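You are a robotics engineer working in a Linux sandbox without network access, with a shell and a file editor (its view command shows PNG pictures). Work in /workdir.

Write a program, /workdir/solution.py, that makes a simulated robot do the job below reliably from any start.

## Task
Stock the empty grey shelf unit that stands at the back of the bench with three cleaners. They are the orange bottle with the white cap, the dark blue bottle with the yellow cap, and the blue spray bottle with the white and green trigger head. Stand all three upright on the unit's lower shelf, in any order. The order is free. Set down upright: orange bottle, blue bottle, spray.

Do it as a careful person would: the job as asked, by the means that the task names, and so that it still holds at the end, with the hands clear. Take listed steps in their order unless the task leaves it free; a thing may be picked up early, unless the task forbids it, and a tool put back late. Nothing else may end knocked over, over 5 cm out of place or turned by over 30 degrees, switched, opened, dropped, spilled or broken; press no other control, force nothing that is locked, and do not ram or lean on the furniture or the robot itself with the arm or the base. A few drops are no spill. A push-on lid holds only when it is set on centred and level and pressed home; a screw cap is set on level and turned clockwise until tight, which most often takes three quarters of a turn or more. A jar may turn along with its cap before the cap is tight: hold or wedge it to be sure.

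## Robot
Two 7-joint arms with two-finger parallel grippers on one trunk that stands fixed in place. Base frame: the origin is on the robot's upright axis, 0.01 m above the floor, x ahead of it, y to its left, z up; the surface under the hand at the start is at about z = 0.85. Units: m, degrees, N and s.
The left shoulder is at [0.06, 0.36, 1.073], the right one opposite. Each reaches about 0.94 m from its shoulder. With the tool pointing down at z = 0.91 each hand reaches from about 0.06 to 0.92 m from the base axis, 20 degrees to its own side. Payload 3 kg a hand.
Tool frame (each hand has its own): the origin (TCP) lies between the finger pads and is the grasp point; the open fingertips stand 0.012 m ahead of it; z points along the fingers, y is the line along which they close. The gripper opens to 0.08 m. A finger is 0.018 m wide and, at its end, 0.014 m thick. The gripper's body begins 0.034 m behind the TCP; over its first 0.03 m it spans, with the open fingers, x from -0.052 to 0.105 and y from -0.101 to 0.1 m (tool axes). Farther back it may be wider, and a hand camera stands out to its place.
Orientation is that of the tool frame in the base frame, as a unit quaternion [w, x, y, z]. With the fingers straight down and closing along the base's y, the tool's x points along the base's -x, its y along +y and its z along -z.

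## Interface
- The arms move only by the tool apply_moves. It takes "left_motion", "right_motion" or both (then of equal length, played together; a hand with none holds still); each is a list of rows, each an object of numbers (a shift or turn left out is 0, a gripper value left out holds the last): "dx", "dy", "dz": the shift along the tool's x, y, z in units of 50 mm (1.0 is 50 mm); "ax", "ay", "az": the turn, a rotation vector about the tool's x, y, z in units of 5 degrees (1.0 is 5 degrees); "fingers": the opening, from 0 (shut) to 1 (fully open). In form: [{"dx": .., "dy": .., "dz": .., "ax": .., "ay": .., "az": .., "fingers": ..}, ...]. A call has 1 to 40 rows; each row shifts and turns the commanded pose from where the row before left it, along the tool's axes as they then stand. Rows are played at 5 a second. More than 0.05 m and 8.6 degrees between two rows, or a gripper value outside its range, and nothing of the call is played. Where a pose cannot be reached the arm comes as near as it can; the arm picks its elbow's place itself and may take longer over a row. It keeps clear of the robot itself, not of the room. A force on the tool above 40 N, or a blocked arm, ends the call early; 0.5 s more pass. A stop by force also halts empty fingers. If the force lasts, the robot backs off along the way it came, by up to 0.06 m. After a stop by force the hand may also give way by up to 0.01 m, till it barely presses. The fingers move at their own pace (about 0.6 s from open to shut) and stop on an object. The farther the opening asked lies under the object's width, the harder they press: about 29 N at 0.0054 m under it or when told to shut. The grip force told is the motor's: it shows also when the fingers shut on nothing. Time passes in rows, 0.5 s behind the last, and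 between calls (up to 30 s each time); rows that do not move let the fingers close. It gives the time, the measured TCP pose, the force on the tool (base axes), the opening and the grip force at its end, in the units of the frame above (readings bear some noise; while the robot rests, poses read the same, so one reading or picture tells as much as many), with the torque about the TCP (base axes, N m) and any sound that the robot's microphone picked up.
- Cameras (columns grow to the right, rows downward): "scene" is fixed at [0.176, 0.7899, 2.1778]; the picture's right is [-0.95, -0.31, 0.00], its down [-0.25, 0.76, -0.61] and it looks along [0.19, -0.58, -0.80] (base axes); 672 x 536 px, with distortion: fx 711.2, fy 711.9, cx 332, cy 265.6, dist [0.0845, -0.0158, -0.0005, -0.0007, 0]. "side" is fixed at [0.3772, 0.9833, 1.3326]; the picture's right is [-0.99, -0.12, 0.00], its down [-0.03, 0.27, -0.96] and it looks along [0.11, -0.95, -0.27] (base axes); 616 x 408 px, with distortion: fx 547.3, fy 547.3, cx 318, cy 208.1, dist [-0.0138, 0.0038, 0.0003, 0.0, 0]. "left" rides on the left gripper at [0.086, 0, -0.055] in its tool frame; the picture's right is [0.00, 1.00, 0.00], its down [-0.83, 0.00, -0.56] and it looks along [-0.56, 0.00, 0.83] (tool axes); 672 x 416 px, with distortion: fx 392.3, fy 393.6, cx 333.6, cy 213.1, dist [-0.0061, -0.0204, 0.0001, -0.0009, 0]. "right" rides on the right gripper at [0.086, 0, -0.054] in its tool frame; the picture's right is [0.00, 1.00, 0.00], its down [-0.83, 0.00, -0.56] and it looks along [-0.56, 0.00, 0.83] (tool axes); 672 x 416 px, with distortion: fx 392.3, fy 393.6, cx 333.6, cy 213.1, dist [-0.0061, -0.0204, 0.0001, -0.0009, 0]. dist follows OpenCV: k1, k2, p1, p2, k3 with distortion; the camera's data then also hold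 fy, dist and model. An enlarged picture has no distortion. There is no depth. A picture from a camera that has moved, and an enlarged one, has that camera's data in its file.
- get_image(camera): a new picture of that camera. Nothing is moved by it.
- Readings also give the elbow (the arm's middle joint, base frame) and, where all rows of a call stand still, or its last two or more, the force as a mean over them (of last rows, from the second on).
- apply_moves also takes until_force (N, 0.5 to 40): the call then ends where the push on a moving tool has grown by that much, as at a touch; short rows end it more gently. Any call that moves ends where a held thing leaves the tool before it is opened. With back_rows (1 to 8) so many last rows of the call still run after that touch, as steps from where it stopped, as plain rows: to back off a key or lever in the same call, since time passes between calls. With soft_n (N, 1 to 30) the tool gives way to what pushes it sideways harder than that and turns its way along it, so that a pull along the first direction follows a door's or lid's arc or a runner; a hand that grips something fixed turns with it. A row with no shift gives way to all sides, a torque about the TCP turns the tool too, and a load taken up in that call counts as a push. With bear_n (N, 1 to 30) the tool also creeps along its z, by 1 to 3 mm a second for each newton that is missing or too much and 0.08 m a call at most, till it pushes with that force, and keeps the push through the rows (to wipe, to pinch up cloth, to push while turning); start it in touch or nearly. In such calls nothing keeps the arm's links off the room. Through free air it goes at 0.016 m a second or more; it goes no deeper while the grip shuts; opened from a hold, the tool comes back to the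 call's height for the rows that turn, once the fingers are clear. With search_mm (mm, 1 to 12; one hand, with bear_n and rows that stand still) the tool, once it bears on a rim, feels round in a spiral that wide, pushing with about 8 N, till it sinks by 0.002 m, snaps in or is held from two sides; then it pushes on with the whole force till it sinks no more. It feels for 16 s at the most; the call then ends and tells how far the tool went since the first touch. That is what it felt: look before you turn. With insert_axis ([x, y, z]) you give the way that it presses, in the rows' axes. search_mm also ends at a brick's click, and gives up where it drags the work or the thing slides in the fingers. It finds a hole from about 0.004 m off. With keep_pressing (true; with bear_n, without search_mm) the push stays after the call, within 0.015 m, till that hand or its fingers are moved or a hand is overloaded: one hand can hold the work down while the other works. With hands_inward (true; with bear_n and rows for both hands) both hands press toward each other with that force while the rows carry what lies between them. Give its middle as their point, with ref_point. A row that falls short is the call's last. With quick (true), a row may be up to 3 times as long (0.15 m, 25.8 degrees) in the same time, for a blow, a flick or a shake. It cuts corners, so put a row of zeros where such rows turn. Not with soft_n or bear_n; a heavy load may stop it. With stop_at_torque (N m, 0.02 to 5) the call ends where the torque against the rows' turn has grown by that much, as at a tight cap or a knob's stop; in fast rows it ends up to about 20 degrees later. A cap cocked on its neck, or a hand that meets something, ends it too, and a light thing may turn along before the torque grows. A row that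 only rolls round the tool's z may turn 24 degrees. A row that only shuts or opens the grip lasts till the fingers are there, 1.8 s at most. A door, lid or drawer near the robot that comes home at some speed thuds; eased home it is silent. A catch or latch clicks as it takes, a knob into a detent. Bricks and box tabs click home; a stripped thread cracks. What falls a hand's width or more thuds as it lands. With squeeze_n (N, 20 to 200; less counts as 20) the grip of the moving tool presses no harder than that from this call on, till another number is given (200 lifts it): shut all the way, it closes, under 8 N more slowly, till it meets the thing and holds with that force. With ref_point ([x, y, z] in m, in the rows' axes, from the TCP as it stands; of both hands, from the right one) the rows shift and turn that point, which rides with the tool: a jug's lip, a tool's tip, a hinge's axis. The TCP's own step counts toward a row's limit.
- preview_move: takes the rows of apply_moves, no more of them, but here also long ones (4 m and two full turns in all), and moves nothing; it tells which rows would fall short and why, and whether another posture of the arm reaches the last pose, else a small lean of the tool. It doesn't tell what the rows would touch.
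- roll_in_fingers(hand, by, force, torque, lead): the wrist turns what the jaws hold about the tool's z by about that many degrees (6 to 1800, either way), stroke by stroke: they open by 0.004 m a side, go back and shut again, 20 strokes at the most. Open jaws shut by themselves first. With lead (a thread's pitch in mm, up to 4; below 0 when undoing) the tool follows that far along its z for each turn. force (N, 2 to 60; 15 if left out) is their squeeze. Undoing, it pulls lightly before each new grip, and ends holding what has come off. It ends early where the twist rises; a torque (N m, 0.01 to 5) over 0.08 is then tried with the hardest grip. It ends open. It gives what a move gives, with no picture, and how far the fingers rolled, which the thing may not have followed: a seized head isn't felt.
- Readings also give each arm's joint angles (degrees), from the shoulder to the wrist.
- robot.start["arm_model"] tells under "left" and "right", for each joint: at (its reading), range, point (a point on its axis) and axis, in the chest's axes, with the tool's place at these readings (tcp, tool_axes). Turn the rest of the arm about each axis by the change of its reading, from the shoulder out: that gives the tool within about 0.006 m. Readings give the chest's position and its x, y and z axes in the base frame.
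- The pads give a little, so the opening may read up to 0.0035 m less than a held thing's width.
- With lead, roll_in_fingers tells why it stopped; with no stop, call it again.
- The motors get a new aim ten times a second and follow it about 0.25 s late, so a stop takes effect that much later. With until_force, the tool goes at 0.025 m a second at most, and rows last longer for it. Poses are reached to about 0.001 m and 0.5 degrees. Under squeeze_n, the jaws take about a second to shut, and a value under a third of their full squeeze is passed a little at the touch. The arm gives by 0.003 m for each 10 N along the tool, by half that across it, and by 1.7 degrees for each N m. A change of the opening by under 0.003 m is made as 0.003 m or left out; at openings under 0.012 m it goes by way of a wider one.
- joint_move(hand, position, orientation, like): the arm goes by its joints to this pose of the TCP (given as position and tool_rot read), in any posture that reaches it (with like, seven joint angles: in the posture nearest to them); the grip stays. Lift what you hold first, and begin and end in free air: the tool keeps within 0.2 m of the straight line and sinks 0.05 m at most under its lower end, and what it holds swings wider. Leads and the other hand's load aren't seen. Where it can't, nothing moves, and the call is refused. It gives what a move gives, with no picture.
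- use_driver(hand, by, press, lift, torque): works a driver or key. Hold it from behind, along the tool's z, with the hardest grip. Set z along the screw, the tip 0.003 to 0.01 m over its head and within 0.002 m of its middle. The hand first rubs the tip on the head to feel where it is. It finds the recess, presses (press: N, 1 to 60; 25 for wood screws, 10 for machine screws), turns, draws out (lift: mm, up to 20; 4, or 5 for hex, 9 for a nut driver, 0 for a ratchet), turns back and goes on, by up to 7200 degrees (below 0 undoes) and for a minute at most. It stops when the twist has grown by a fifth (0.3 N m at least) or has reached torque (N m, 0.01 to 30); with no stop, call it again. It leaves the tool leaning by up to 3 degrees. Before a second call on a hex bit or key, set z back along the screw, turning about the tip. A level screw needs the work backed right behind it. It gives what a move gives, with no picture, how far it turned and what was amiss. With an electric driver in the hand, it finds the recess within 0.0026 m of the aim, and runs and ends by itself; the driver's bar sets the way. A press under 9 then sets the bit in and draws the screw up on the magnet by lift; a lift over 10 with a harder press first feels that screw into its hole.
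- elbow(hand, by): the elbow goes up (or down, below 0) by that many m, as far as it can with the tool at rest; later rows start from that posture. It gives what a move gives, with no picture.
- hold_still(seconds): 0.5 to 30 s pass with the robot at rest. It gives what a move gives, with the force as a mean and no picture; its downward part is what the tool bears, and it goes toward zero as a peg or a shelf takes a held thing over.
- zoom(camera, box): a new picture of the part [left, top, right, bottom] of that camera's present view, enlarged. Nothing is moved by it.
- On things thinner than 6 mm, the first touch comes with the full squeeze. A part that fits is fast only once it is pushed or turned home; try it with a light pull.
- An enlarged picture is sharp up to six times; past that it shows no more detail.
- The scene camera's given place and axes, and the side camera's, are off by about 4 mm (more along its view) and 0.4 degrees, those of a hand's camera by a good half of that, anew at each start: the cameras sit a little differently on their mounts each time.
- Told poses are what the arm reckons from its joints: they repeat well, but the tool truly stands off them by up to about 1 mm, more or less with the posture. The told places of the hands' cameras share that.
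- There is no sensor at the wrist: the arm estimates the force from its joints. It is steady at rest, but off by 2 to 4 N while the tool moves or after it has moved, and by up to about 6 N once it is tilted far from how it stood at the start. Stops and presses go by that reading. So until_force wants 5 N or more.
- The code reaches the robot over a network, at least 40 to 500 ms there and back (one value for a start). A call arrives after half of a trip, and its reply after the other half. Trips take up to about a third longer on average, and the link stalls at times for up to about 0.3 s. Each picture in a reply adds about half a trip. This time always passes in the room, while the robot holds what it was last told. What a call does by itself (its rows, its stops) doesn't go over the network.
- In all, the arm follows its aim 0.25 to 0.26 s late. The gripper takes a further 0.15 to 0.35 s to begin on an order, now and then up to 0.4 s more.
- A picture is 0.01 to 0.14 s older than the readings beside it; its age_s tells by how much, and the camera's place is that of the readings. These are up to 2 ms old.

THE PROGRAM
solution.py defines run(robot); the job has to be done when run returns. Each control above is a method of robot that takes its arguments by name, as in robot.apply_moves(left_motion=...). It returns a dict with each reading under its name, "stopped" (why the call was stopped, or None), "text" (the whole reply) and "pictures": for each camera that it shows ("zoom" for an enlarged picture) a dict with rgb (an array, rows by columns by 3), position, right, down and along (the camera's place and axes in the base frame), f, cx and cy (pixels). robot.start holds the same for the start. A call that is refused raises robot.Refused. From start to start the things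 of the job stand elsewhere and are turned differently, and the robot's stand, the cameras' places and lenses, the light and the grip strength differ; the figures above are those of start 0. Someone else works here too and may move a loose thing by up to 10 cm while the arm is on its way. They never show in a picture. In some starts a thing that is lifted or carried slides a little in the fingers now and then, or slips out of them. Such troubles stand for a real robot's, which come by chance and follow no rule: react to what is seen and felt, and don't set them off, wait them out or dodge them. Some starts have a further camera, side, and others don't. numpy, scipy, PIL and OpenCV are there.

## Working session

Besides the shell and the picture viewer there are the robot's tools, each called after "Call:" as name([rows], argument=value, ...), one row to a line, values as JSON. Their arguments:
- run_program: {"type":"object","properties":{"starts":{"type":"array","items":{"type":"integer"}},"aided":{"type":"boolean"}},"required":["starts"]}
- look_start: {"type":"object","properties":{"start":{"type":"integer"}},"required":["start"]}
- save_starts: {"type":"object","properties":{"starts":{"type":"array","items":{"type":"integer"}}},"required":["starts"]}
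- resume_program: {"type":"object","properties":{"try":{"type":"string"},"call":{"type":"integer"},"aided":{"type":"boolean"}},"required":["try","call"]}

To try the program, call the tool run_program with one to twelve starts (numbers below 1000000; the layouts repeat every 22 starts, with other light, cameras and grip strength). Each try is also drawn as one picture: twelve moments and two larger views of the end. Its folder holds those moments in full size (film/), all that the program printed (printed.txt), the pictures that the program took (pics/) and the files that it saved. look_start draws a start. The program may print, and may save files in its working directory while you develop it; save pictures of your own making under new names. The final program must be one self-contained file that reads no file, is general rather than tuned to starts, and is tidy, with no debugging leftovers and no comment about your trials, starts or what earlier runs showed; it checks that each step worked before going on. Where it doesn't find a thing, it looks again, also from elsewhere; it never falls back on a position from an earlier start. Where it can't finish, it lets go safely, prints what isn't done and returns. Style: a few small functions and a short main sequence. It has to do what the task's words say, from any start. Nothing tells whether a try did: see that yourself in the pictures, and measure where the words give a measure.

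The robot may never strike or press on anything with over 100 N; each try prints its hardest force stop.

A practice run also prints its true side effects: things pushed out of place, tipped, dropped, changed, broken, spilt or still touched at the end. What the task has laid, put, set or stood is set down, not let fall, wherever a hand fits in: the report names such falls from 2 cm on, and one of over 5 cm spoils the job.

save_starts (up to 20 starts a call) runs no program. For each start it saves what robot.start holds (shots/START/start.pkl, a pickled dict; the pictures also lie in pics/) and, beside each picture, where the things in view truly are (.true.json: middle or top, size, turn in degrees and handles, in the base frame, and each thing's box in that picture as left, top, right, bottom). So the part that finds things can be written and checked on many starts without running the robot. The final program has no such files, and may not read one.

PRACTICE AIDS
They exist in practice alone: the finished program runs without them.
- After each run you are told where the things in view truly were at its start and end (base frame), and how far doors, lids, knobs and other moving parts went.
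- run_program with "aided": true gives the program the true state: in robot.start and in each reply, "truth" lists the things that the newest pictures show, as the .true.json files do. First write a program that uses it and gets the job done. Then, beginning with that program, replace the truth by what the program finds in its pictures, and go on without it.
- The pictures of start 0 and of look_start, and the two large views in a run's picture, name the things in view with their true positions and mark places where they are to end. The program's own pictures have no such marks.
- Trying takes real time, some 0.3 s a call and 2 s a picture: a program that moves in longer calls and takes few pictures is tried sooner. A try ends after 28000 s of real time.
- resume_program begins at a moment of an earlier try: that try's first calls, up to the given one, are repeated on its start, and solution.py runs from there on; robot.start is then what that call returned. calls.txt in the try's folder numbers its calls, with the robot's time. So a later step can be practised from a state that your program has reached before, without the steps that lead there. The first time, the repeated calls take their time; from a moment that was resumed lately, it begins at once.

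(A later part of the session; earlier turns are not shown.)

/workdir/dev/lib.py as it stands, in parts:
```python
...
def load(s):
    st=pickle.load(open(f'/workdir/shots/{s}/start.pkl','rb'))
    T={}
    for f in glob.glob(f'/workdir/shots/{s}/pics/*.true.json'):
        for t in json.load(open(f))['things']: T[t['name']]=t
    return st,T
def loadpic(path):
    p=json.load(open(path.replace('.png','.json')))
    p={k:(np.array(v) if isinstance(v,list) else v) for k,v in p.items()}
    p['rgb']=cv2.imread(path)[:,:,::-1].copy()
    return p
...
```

View /workdir/dev/a.png

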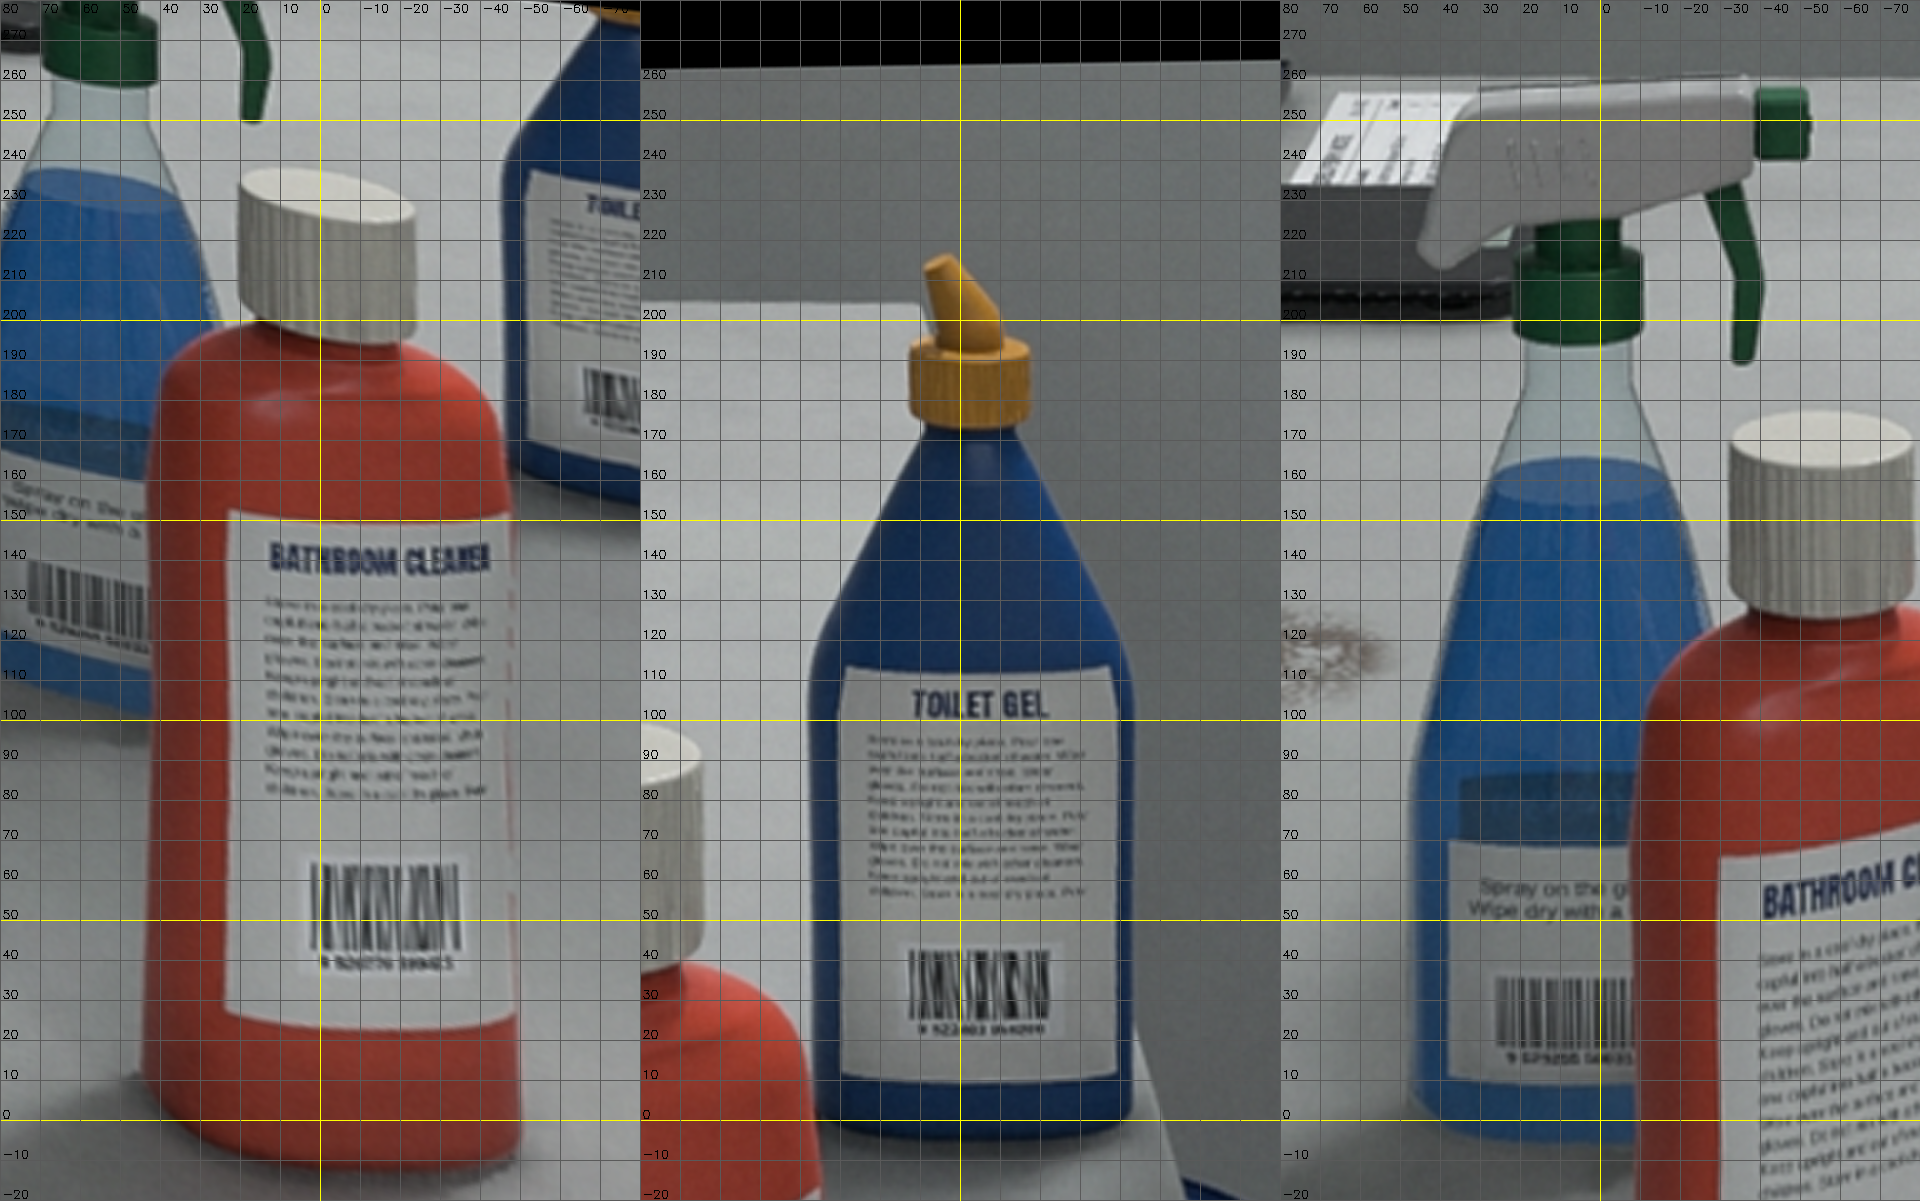

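```bash
cd /workdir; cat > solution.py <<'EOF'
import numpy as np
def project(p,P):
    P=np.atleast_2d(P)-p['position']
    z=P@p['along']; x=P@p['right']/z; y=P@p['down']/z
    return np.stack([p['cx']+p['f']*x,p['cy']+p.get('fy',p['f'])*y],-1)
def zoom(robot,cam,c,size):
    p=robot.start['pictures'][cam]; H,W=p['rgb'].shape[:2]
    u,v=project(p,c)[0]; r=size*p['f']/np.linalg.norm(np.array(c)-p['position'])
    try:
        z=robot.zoom(camera=cam,box=[int(max(u-r,0)),int(max(v-r,0)),int(min(u+r,W)),int(min(v+r,H))])
        print(cam,c)
    except robot.Refused as e: print('refused',e)
def run(robot):
    s=robot.start
    T={t['name']:t for t in s['truth']}
    for cam in ('scene','side'):
        pts=[T[n]['centre'] for n in ('bathroom cleaner bottle','toilet gel bottle','glass cleaner spray')]
        for c in pts: zoom(robot,cam,c,0.16)
    r=robot.joint_move(hand='right',position=[0.55,-0.33,1.15],orientation=[0,0,1,0])
    print(r['text'])
    zoom(robot,'scene',np.array(r['right_position'])+[0,0,0.13],0.2)
    r=robot.apply_moves(right_motion=[dict(az=1.5)]*12)
    print(r['text'])
    zoom(robot,'scene',np.array(r['right_position'])+[0,0,0.13],0.2)
EOF
```

```text
(no output)
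```

Call:
run_program(starts=[7,10], aided=true)

```text
start 7: the program ran to its end; ended at 6 s after 10 calls; force stops 0; side effects: none; picture: runs/004_start7/film.png
truly, at the start (base frame, m): bathroom cleaner bottle middle [0.379, 0.094, 0.969], turned 88.0 degrees; lower display shelf top [0.871, -0.041, 0.926], turned -91.0 degrees; toilet gel bottle middle [0.272, -0.012, 0.95], turned -169.0 degrees; glass cleaner spray middle [0.579, -0.112, 0.985], turned -87.0 degrees; front glass spray trigger middle [0.578, -0.08, 1.07], turned to -0.0 degrees (shut 0.0, open 20.0); bathroom cleaner cap middle [0.379, 0.094, 1.071], turned 88.0 degrees; boxed bulb middle [0.688, -0.349, 0.914], turned -79.0 degrees; print key middle [0.699, -0.489, 0.958], slid to -0.0 (shut 0.0, open 0.002); toilet gel cap middle [0.272, -0.012, 1.051], turned -169.0 degrees; clear key middle [0.698, -0.544, 0.958], slid to -0.0 (shut 0.0, open 0.002); labeller roll lid middle [0.785, -0.52, 0.962], turned to -0.0 degrees (shut 0.0, open 105.0)
truly, at the end (base frame, m): bathroom cleaner bottle middle [0.379, 0.094, 0.969], turned 88.0 degrees; lower display shelf top [0.871, -0.041, 0.926], turned -91.0 degrees; toilet gel bottle middle [0.272, -0.012, 0.95], turned -169.0 degrees; glass cleaner spray middle [0.579, -0.112, 0.985], turned -87.0 degrees; front glass spray trigger middle [0.578, -0.08, 1.07], turned to -0.0 degrees (shut 0.0, open 20.0); boxed bulb middle [0.688, -0.349, 0.914], turned -79.0 degrees; print key middle [0.699, -0.489, 0.958], slid to -0.0 (shut 0.0, open 0.002); bathroom cleaner cap middle [0.379, 0.094, 1.071], turned 88.0 degrees; clear key middle [0.698, -0.544, 0.958], slid to -0.0 (shut 0.0, open 0.002); labeller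 roll lid middle [0.785, -0.52, 0.962], turned to -0.0 degrees (shut 0.0, open 105.0); price labeller middle [0.746, -0.579, 0.964], turned -91.0 degrees; toilet gel cap middle [0.272, -0.012, 1.051], turned -169.0 degrees
truly, parts that move: front glass spray trigger turns from 0 (shut) to 20 (open) degrees: -0 at the start, -0 to -0 on the way, -0 at the end; print key slides from 0 (shut) to 2 (open) mm: -0 at the start, -0 to -0 on the way, -0 at the end; clear key slides from 0 (shut) to 2 (open) mm: -0 at the start, -0 to -0 on the way, -0 at the end; labeller roll lid turns from 0 (shut) to 105 (open) degrees: -0 at the start, -0 to -0 on the way, -0 at the end
scene [0.379, 0.094, 0.969]
scene [0.272, -0.012, 0.95]
scene [0.579, -0.112, 0.985]
side [0.379, 0.094, 0.969]
side [0.272, -0.012, 0.95]
side [0.579, -0.112, 0.985]
time: 2.4
left_position: [0.6011, 0.1824, 1.244]
left_tool_rot: [0.0, 0.0, 1.0, 0.0]
left_ft_force: [0.0, -0.1, 0.0]
left_torque: [0.02, 0.01, 0.05]
left_finger_gap: 0.08
left_grip_force: 0.0
left_joint angles: [13.2, 2.2, 5.1, 90.4, -0.2, 87.4, 18.3]
left_elbow: [0.15, 0.3311, 1.3861]
right_position: [0.5498, -0.3301, 1.1499]
right_tool_rot: [-0.001, 0.0, 1.0, 0.001]
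right_ft_force: [-0.8, 0.2, 0.6]
right_torque: [0.2, -0.18, 0.06]
right_finger_gap: 0.08
right_grip_force: 0.1
right_joint angles: [-3.2, -12.5, 6.1, 120.7, 1.5, 71.9, 2.3]
right_elbow: [0.0719, -0.3521, 1.3988]
chest position: [-0.0002, 0.0, 1.0731]
chest axes: [[1.0, 0.0, 0.0001], [0.0, 1.0, -0.0001], [-0.0001, 0.0001, 1.0]]
scene [ 0.5498 -0.3301  1.2799]
time: 5.7
left_position: [0.6012, 0.1822, 1.2438]
left_tool_rot: [0.0, 0.0, 1.0, 0.0]
left_ft_force: [-0.2, -0.1, -0.3]
left_torque: [0.02, -0.05, 0.05]
left_finger_gap: 0.08
left_grip_force: 0.0
left_joint angles: [13.2, 2.2, 5.1, 90.4, -0.2, 87.5, 18.3]
left_elbow: [0.15, 0.3311, 1.3861]
right_position: [0.5501, -0.3301, 1.1496]
right_tool_rot: [0.0, 0.708, 0.706, -0.001]
right_ft_force: [-1.7, 0.7, -0.6]
right_torque: [0.08, -0.14, -0.08]
right_finger_gap: 0.08
right_grip_force: 0.0
right_joint angles: [-10.9, -12.7, 13.3, 120.7, 2.9, 71.8, 91.3]
right_elbow: [0.0721, -0.3429, 1.399]
right joints allow a turn about the tool's z of: [30.0, -300.0]
chest position: [-0.0001, 0.0, 1.0731]
chest axes: [[1.0, 0.0, 0.0], [0.0, 1.0, 0.0], [0.0, 0.0, 1.0]]
scene [ 0.5501 -0.3301  1.2796]

start 10: the program ran to its end; ended at 7 s after 10 calls; force stops 0; side effects: none; picture: runs/004_start10/film.png
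truly, at the start (base frame, m): bathroom cleaner bottle middle [0.338, 0.187, 0.971], turned -24.0 degrees; lower display shelf top [0.888, 0.083, 0.928], turned -90.0 degrees; toilet gel bottle middle [0.483, 0.116, 0.952], turned -144.0 degrees; glass cleaner spray middle [0.698, 0.13, 0.987], turned -101.0 degrees; bathroom cleaner cap middle [0.338, 0.187, 1.073], turned -24.0 degrees; toilet gel cap middle [0.483, 0.116, 1.053], turned -144.0 degrees; front glass spray trigger middle [0.704, 0.161, 1.072], turned to -0.0 degrees (shut 0.0, open 20.0); boxed bulb middle [0.69, -0.161, 0.916], turned -78.0 degrees
truly, at the end (base frame, m): bathroom cleaner bottle middle [0.338, 0.187, 0.971], turned -24.0 degrees; lower display shelf top [0.888, 0.083, 0.928], turned -90.0 degrees; toilet gel bottle middle [0.483, 0.116, 0.952], turned -144.0 degrees; glass cleaner spray middle [0.698, 0.13, 0.987], turned -101.0 degrees; print key middle [0.726, -0.368, 0.96], slid to -0.0 (shut 0.0, open 0.002); clear key middle [0.726, -0.423, 0.96], slid to -0.0 (shut 0.0, open 0.002); bathroom cleaner cap middle [0.338, 0.187, 1.073], turned -24.0 degrees; toilet gel cap middle [0.483, 0.116, 1.053], turned -144.0 degrees; boxed bulb middle [0.69, -0.161, 0.916], turned -78.0 degrees; front glass spray trigger middle [0.704, 0.161, 1.072], turned to -0.0 degrees (shut 0.0, open 20.0); labeller roll lid middle [0.813, -0.398, 0.964], turned to -0.0 degrees (shut 0.0, open 105.0); price labeller middle [0.775, -0.458, 0.966], turned -90.0 degrees
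truly, parts that move: front glass spray trigger turns from 0 (shut) to 20 (open) degrees: -0 at the start, -0 to -0 on the way, -0 at the end; print key slides from 0 (shut) to 2 (open) mm: -0 at the start, -0 to -0 on the way, -0 at the end; clear key slides from 0 (shut) to 2 (open) mm: -0 at the start, -0 to -0 on the way, -0 at the end; labeller roll lid turns from 0 (shut) to 105 (open) degrees: -0 at the start, -0 to -0 on the way, -0 at the end
scene [0.338, 0.187, 0.971]
scene [0.483, 0.116, 0.952]
scene [0.698, 0.13, 0.987]
side [0.338, 0.187, 0.971]
side [0.483, 0.116, 0.952]
side [0.698, 0.13, 0.987]
time: 3.3
left_position: [0.5105, 0.3717, 1.2204]
left_tool_rot: [0.0, 0.001, 1.0, 0.0]
left_ft_force: [0.2, -0.2, 0.4]
left_torque: [0.02, -0.03, -0.05]
left_finger_gap: 0.08
left_grip_force: 0.0
left_joint angles: [1.2, -19.7, -2.2, 117.6, -0.8, 82.2, -0.9]
left_elbow: [0.031, 0.364, 1.398]
right_position: [0.5498, -0.3299, 1.1498]
right_tool_rot: [0.0, 0.0, 1.0, 0.001]
right_ft_force: [1.5, 0.8, -0.7]
right_torque: [0.17, 0.0, 0.06]
right_finger_gap: 0.08
right_grip_force: 0.1
right_joint angles: [-2.9, -12.5, 5.9, 120.8, 1.5, 71.7, 2.3]
right_elbow: [0.072, -0.3519, 1.399]
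chest position: [-0.0, -0.0002, 1.0731]
chest axes: [[1.0, -0.0002, 0.0], [0.0002, 1.0, -0.0001], [0.0, 0.0001, 1.0]]
scene [ 0.5498 -0.3299  1.2798]
time: 6.7
left_position: [0.5105, 0.3719, 1.2204]
left_tool_rot: [0.0, 0.0, 1.0, 0.0]
left_ft_force: [0.3, -0.4, 0.3]
left_torque: [0.03, -0.02, -0.06]
left_finger_gap: 0.08
left_grip_force: 0.1
left_joint angles: [1.2, -19.7, -2.2, 117.6, -0.8, 82.1, -0.9]
left_elbow: [0.031, 0.364, 1.398]
right_position: [0.5501, -0.3297, 1.1497]
right_tool_rot: [0.0, 0.708, 0.706, -0.001]
right_ft_force: [1.5, 1.2, -0.8]
right_torque: [-0.06, 0.09, 0.04]
right_finger_gap: 0.08
right_grip_force: 0.0
right_joint angles: [-10.7, -12.7, 13.1, 120.6, 2.9, 71.9, 91.3]
right_elbow: [0.072, -0.3429, 1.399]
right joints allow a turn about the tool's z of: [30.0, -300.0]
chest position: [0.0001, -0.0002, 1.0731]
chest axes: [[1.0, 0.0, 0.0], [0.0, 1.0, 0.0], [0.0, 0.0, 1.0]]
scene [ 0.5501 -0.3297  1.2797]
```

```bash
cd /workdir/dev; ls ../runs/004_start7/pics | grep png | tr '\n' ' '; cat >> lib.py <<'EOF'
def rect(p,o,u,v,ur,vr,res=0.0005,grid=0.02):
    s,z=np.meshgrid(np.arange(ur[0],ur[1],res),np.arange(vr[1],vr[0],-res))
    P=np.array(o)+s[...,None]*np.array(u)+z[...,None]*np.array(v)
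    uv=project(p,P.reshape(-1,3)).reshape(*s.shape,2).astype(np.float32)
    im=cv2.remap(p['rgb'],uv[...,0],uv[...,1],cv2.INTER_CUBIC)[:,:,::-1].copy()
    for g in np.arange(np.ceil(vr[0]/grid),vr[1]/grid)*grid:
        k=int(round((vr[1]-g)/res)); cv2.line(im,(0,k),(im.shape[1],k),(0,255,255) if abs(g)<1e-6 else (120,120,120),1); cv2.putText(im,f'{g*1000:.0f}',(2,k-2),0,0.4,(0,0,255))
    for g in np.arange(np.ceil(ur[0]/grid),ur[1]/grid)*grid:
        k=int(round((g-ur[0])/res)); cv2.line(im,(k,0),(k,im.shape[0]),(0,255,255) if abs(g)<1e-6 else (120,120,120),1); cv2.putText(im,f'{g*1000:.0f}',(k+2,12),0,0.4,(0,0,255))
    return im
EOF
cat > m3.py <<'EOF'
from lib import *
import glob
st,T=load(7)
fs=sorted(glob.glob('../runs/004_start7/pics/*zoom.png')); 
fs10=sorted(glob.glob('../runs/004_start10/pics/*zoom.png')); 
out=[]
for i,n in ((0,'bathroom cleaner bottle'),(2,'glass cleaner spray')):
    t=T[n]; out.append(rect(loadpic(fs[i]),[*t['centre'][:2],0.856],[1,0,0],[0,0,1],(-0.05,0.05),(-0.03,0.29),0.0004,0.01))
for f in fs10[-2:]:
    out.append(rect(loadpic(f),[0.55,-0.33,1.15],[1,0,0],[0,0,1],(-0.14,0.13),(-0.04,0.28),0.0004))
cv2.imwrite('a.png',np.hstack(out))
EOF
python3 m3.py
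```

```text
000_left.png 000_right.png 000_scene.png 000_side.png 001_zoom.png 002_zoom.png 003_zoom.png 004_zoom.png 005_zoom.png 006_zoom.png 008_zoom.png 011_zoom.png 
```

View /workdir/dev/a.png

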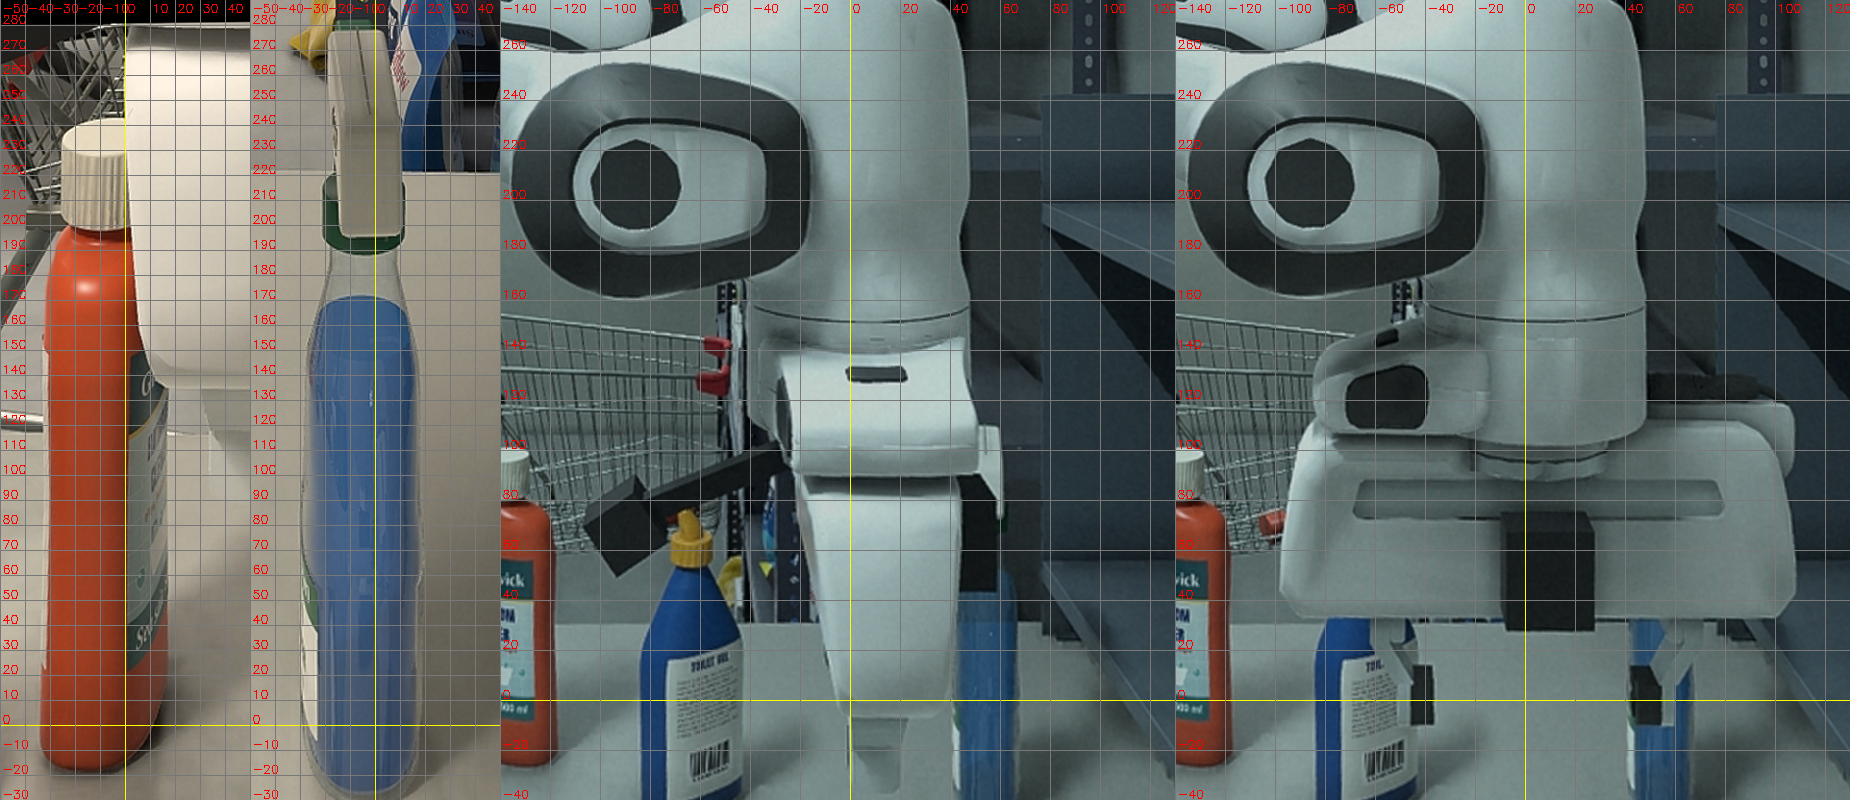

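```bash
cd /workdir; cat > solution.py <<'EOF'
import numpy as np, pickle
from scipy.spatial.transform import Rotation as Rot
def tool_axes(heading, dip):
    h,d=np.radians(heading),np.radians(dip)
    z=np.array([np.cos(h)*np.cos(d),np.sin(h)*np.cos(d),-np.sin(d)]); y=np.array([-np.sin(h),np.cos(h),0])
    return np.stack([np.cross(y,z),y,z],1)
def pose(r,hand):
    return np.array(r[hand+'_position']),Rot.from_quat(r[hand+'_tool_rot'],scalar_first=True).as_matrix()
def rows(p0,R0,p1,R1,n):
    w=Rot.from_matrix(R0.T@R1).as_rotvec()/n; out=[]; R=R0
    for i in range(n):
        d=R.T@(p1-p0)/n/0.05; a=np.degrees(w)/5
        out.append(dict(zip(('dx','dy','dz','ax','ay','az'),map(float,[*d,*a])))); R=R@Rot.from_rotvec(w).as_matrix()
    return out
def run(robot):
    r=robot.start
    for (x,y,z,h,d) in [(0.45,0.25,1.40,-10,70),(0.36,0.2,1.45,-10,105),(0.33,0.33,1.42,-35,90)]:
        m={}
        for hand,s in (('left',1),('right',-1)):
            m[hand+'_motion']=rows(*pose(r,hand),np.array([x,s*y,z]),tool_axes(s*h,d),10)
        r=robot.apply_moves(**m)
        print(r['stopped'],r['left_position'],r['left_joint angles'],r['right_position'],r['right_joint angles'])
        for c in ('left','right'): robot.get_image(camera=c)
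    robot.get_image(camera='scene')
EOF
```

```text
(no output)
```

Call:
run_program(starts=[2,13], aided=true)

```text
start 2: the program ran to its end; ended at 12 s after 10 calls; force stops 0; side effects: none; picture: runs/005_start2/film.png
truly, at the start (base frame, m): bathroom cleaner bottle middle [0.419, 0.129, 0.978], turned -78.0 degrees; lower display shelf top [0.904, -0.024, 0.935], turned -93.0 degrees; toilet gel bottle middle [0.295, -0.283, 0.959], turned 95.0 degrees; glass cleaner spray middle [0.664, 0.121, 0.994], turned 155.0 degrees; bathroom cleaner cap middle [0.419, 0.129, 1.079], turned -78.0 degrees; front glass spray trigger middle [0.693, 0.108, 1.078], turned to -0.0 degrees (shut 0.0, open 20.0); boxed bulb middle [0.692, -0.282, 0.922], turned -81.0 degrees; toilet gel cap middle [0.295, -0.283, 1.06], turned 95.0 degrees; print key middle [0.717, -0.465, 0.967], slid to -0.0 (shut 0.0, open 0.002); clear key middle [0.714, -0.52, 0.967], slid to -0.0 (shut 0.0, open 0.002)
truly, at the end (base frame, m): bathroom cleaner bottle middle [0.419, 0.129, 0.978], turned -78.0 degrees; lower display shelf top [0.904, -0.024, 0.935], turned -93.0 degrees; toilet gel bottle middle [0.295, -0.283, 0.959], turned 95.0 degrees; glass cleaner spray middle [0.664, 0.121, 0.994], turned 155.0 degrees; toilet gel cap middle [0.295, -0.283, 1.06], turned 95.0 degrees; bathroom cleaner cap middle [0.419, 0.129, 1.079], turned -78.0 degrees
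truly, parts that move: front glass spray trigger turns from 0 (shut) to 20 (open) degrees: -0 at the start, -0 to -0 on the way, -0 at the end; print key slides from 0 (shut) to 2 (open) mm: -0 at the start, -0 to -0 on the way, -0 at the end; clear key slides from 0 (shut) to 2 (open) mm: -0 at the start, -0 to -0 on the way, -0 at the end
None [0.4503, 0.2505, 1.3998] [13.4, -31.8, 2.1, 106.6, -0.7, 85.5, 5.1] [0.4505, -0.2498, 1.3986] [10.2, -31.9, 4.2, 106.8, 0.6, 85.3, 3.9]
None [0.3596, 0.199, 1.4503] [15.1, -10.7, 7.7, 68.6, 6.6, 136.2, 17.0] [0.3598, -0.1996, 1.4515] [12.0, -10.6, 9.9, 68.2, 7.3, 136.6, 16.2]
None [0.3303, 0.3304, 1.419] [17.8, -36.3, -5.5, 98.7, -3.6, 117.7, -23.3] [0.3302, -0.3295, 1.4195] [14.9, -36.2, -4.0, 98.7, -2.7, 117.5, -24.5]

start 13: the program ran to its end; ended at 10 s after 10 calls; force stops 0; side effects: none; picture: runs/005_start13/film.png
truly, at the start (base frame, m): bathroom cleaner bottle middle [0.412, 0.151, 0.975], turned 19.0 degrees; lower display shelf top [0.906, 0.007, 0.932], turned -86.0 degrees; toilet gel bottle middle [0.498, -0.385, 0.956], turned -37.0 degrees; glass cleaner spray middle [0.666, -0.183, 0.991], turned -148.0 degrees; toilet gel cap middle [0.498, -0.385, 1.057], turned -37.0 degrees; bathroom cleaner cap middle [0.412, 0.151, 1.076], turned 19.0 degrees; front glass spray trigger middle [0.692, -0.166, 1.075], turned to -0.0 degrees (shut 0.0, open 20.0); boxed bulb middle [0.687, -0.32, 0.919], turned -74.0 degrees; print key middle [0.773, -0.454, 0.964], slid to -0.0 (shut 0.0, open 0.002); clear key middle [0.777, -0.509, 0.964], slid to -0.0 (shut 0.0, open 0.002); labeller roll lid middle [0.861, -0.478, 0.968], turned to -0.0 degrees (shut 0.0, open 105.0)
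truly, at the end (base frame, m): bathroom cleaner bottle middle [0.412, 0.151, 0.975], turned 19.0 degrees; lower display shelf top [0.906, 0.007, 0.932], turned -86.0 degrees; toilet gel bottle middle [0.498, -0.385, 0.956], turned -37.0 degrees; glass cleaner spray middle [0.666, -0.183, 0.991], turned -148.0 degrees; bathroom cleaner cap middle [0.412, 0.151, 1.076], turned 19.0 degrees; toilet gel cap middle [0.498, -0.385, 1.057], turned -37.0 degrees
truly, parts that move: front glass spray trigger turns from 0 (shut) to 20 (open) degrees: -0 at the start, -0 to -0 on the way, -0 at the end; print key slides from 0 (shut) to 2 (open) mm: -0 at the start, -0 to -0 on the way, -0 at the end; clear key slides from 0 (shut) to 2 (open) mm: -0 at the start, -0 to -0 on the way, -0 at the end; labeller roll lid turns from 0 (shut) to 105 (open) degrees: -0 at the start, -0 to -0 on the way, -0 at the end
None [0.4507, 0.2492, 1.4005] [14.2, -31.7, 1.7, 106.5, -1.1, 85.4, 5.7] [0.4497, -0.2505, 1.3999] [6.7, -32.1, 6.1, 106.7, 2.5, 85.5, 2.7]
None [0.3592, 0.2007, 1.4491] [16.0, -10.9, 6.9, 69.1, 6.3, 136.2, 16.3] [0.3605, -0.2007, 1.4491] [8.6, -11.1, 12.6, 69.0, 7.1, 136.1, 15.3]
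None [0.3307, 0.3296, 1.4206] [18.6, -36.1, -5.8, 98.3, -3.8, 117.8, -22.7] [0.3299, -0.3287, 1.4196] [11.8, -36.0, -2.6, 98.5, -1.5, 117.6, -26.2]
```

```bash
cd /workdir/dev; cat > mos.py <<'EOF'
import sys,cv2,numpy as np
def mosaic(ims,cols,w=672,h=416):
    ims=[cv2.resize(i,(w,h),interpolation=cv2.INTER_AREA) for i in ims]
    while len(ims)%cols: ims.append(np.zeros_like(ims[0]))
    return np.vstack([np.hstack(ims[i:i+cols]) for i in range(0,len(ims),cols)])
if __name__=='__main__':
    cols=int(sys.argv[1]); w=int(sys.argv[2])
    ims=[cv2.imread(f) for f in sys.argv[3:]]
    cv2.imwrite('/workdir/dev/a.png',mosaic(ims,cols,w,int(w*ims[0].shape[0]/ims[0].shape[1])))
EOF
python3 mos.py 3 672 $(ls ../runs/005_start2/pics/*left.png | tail -3) $(ls ../runs/005_start2/pics/*right.png | tail -3) $(ls ../runs/005_start13/pics/*right.png | tail -3)
```

```text
(no output)
```

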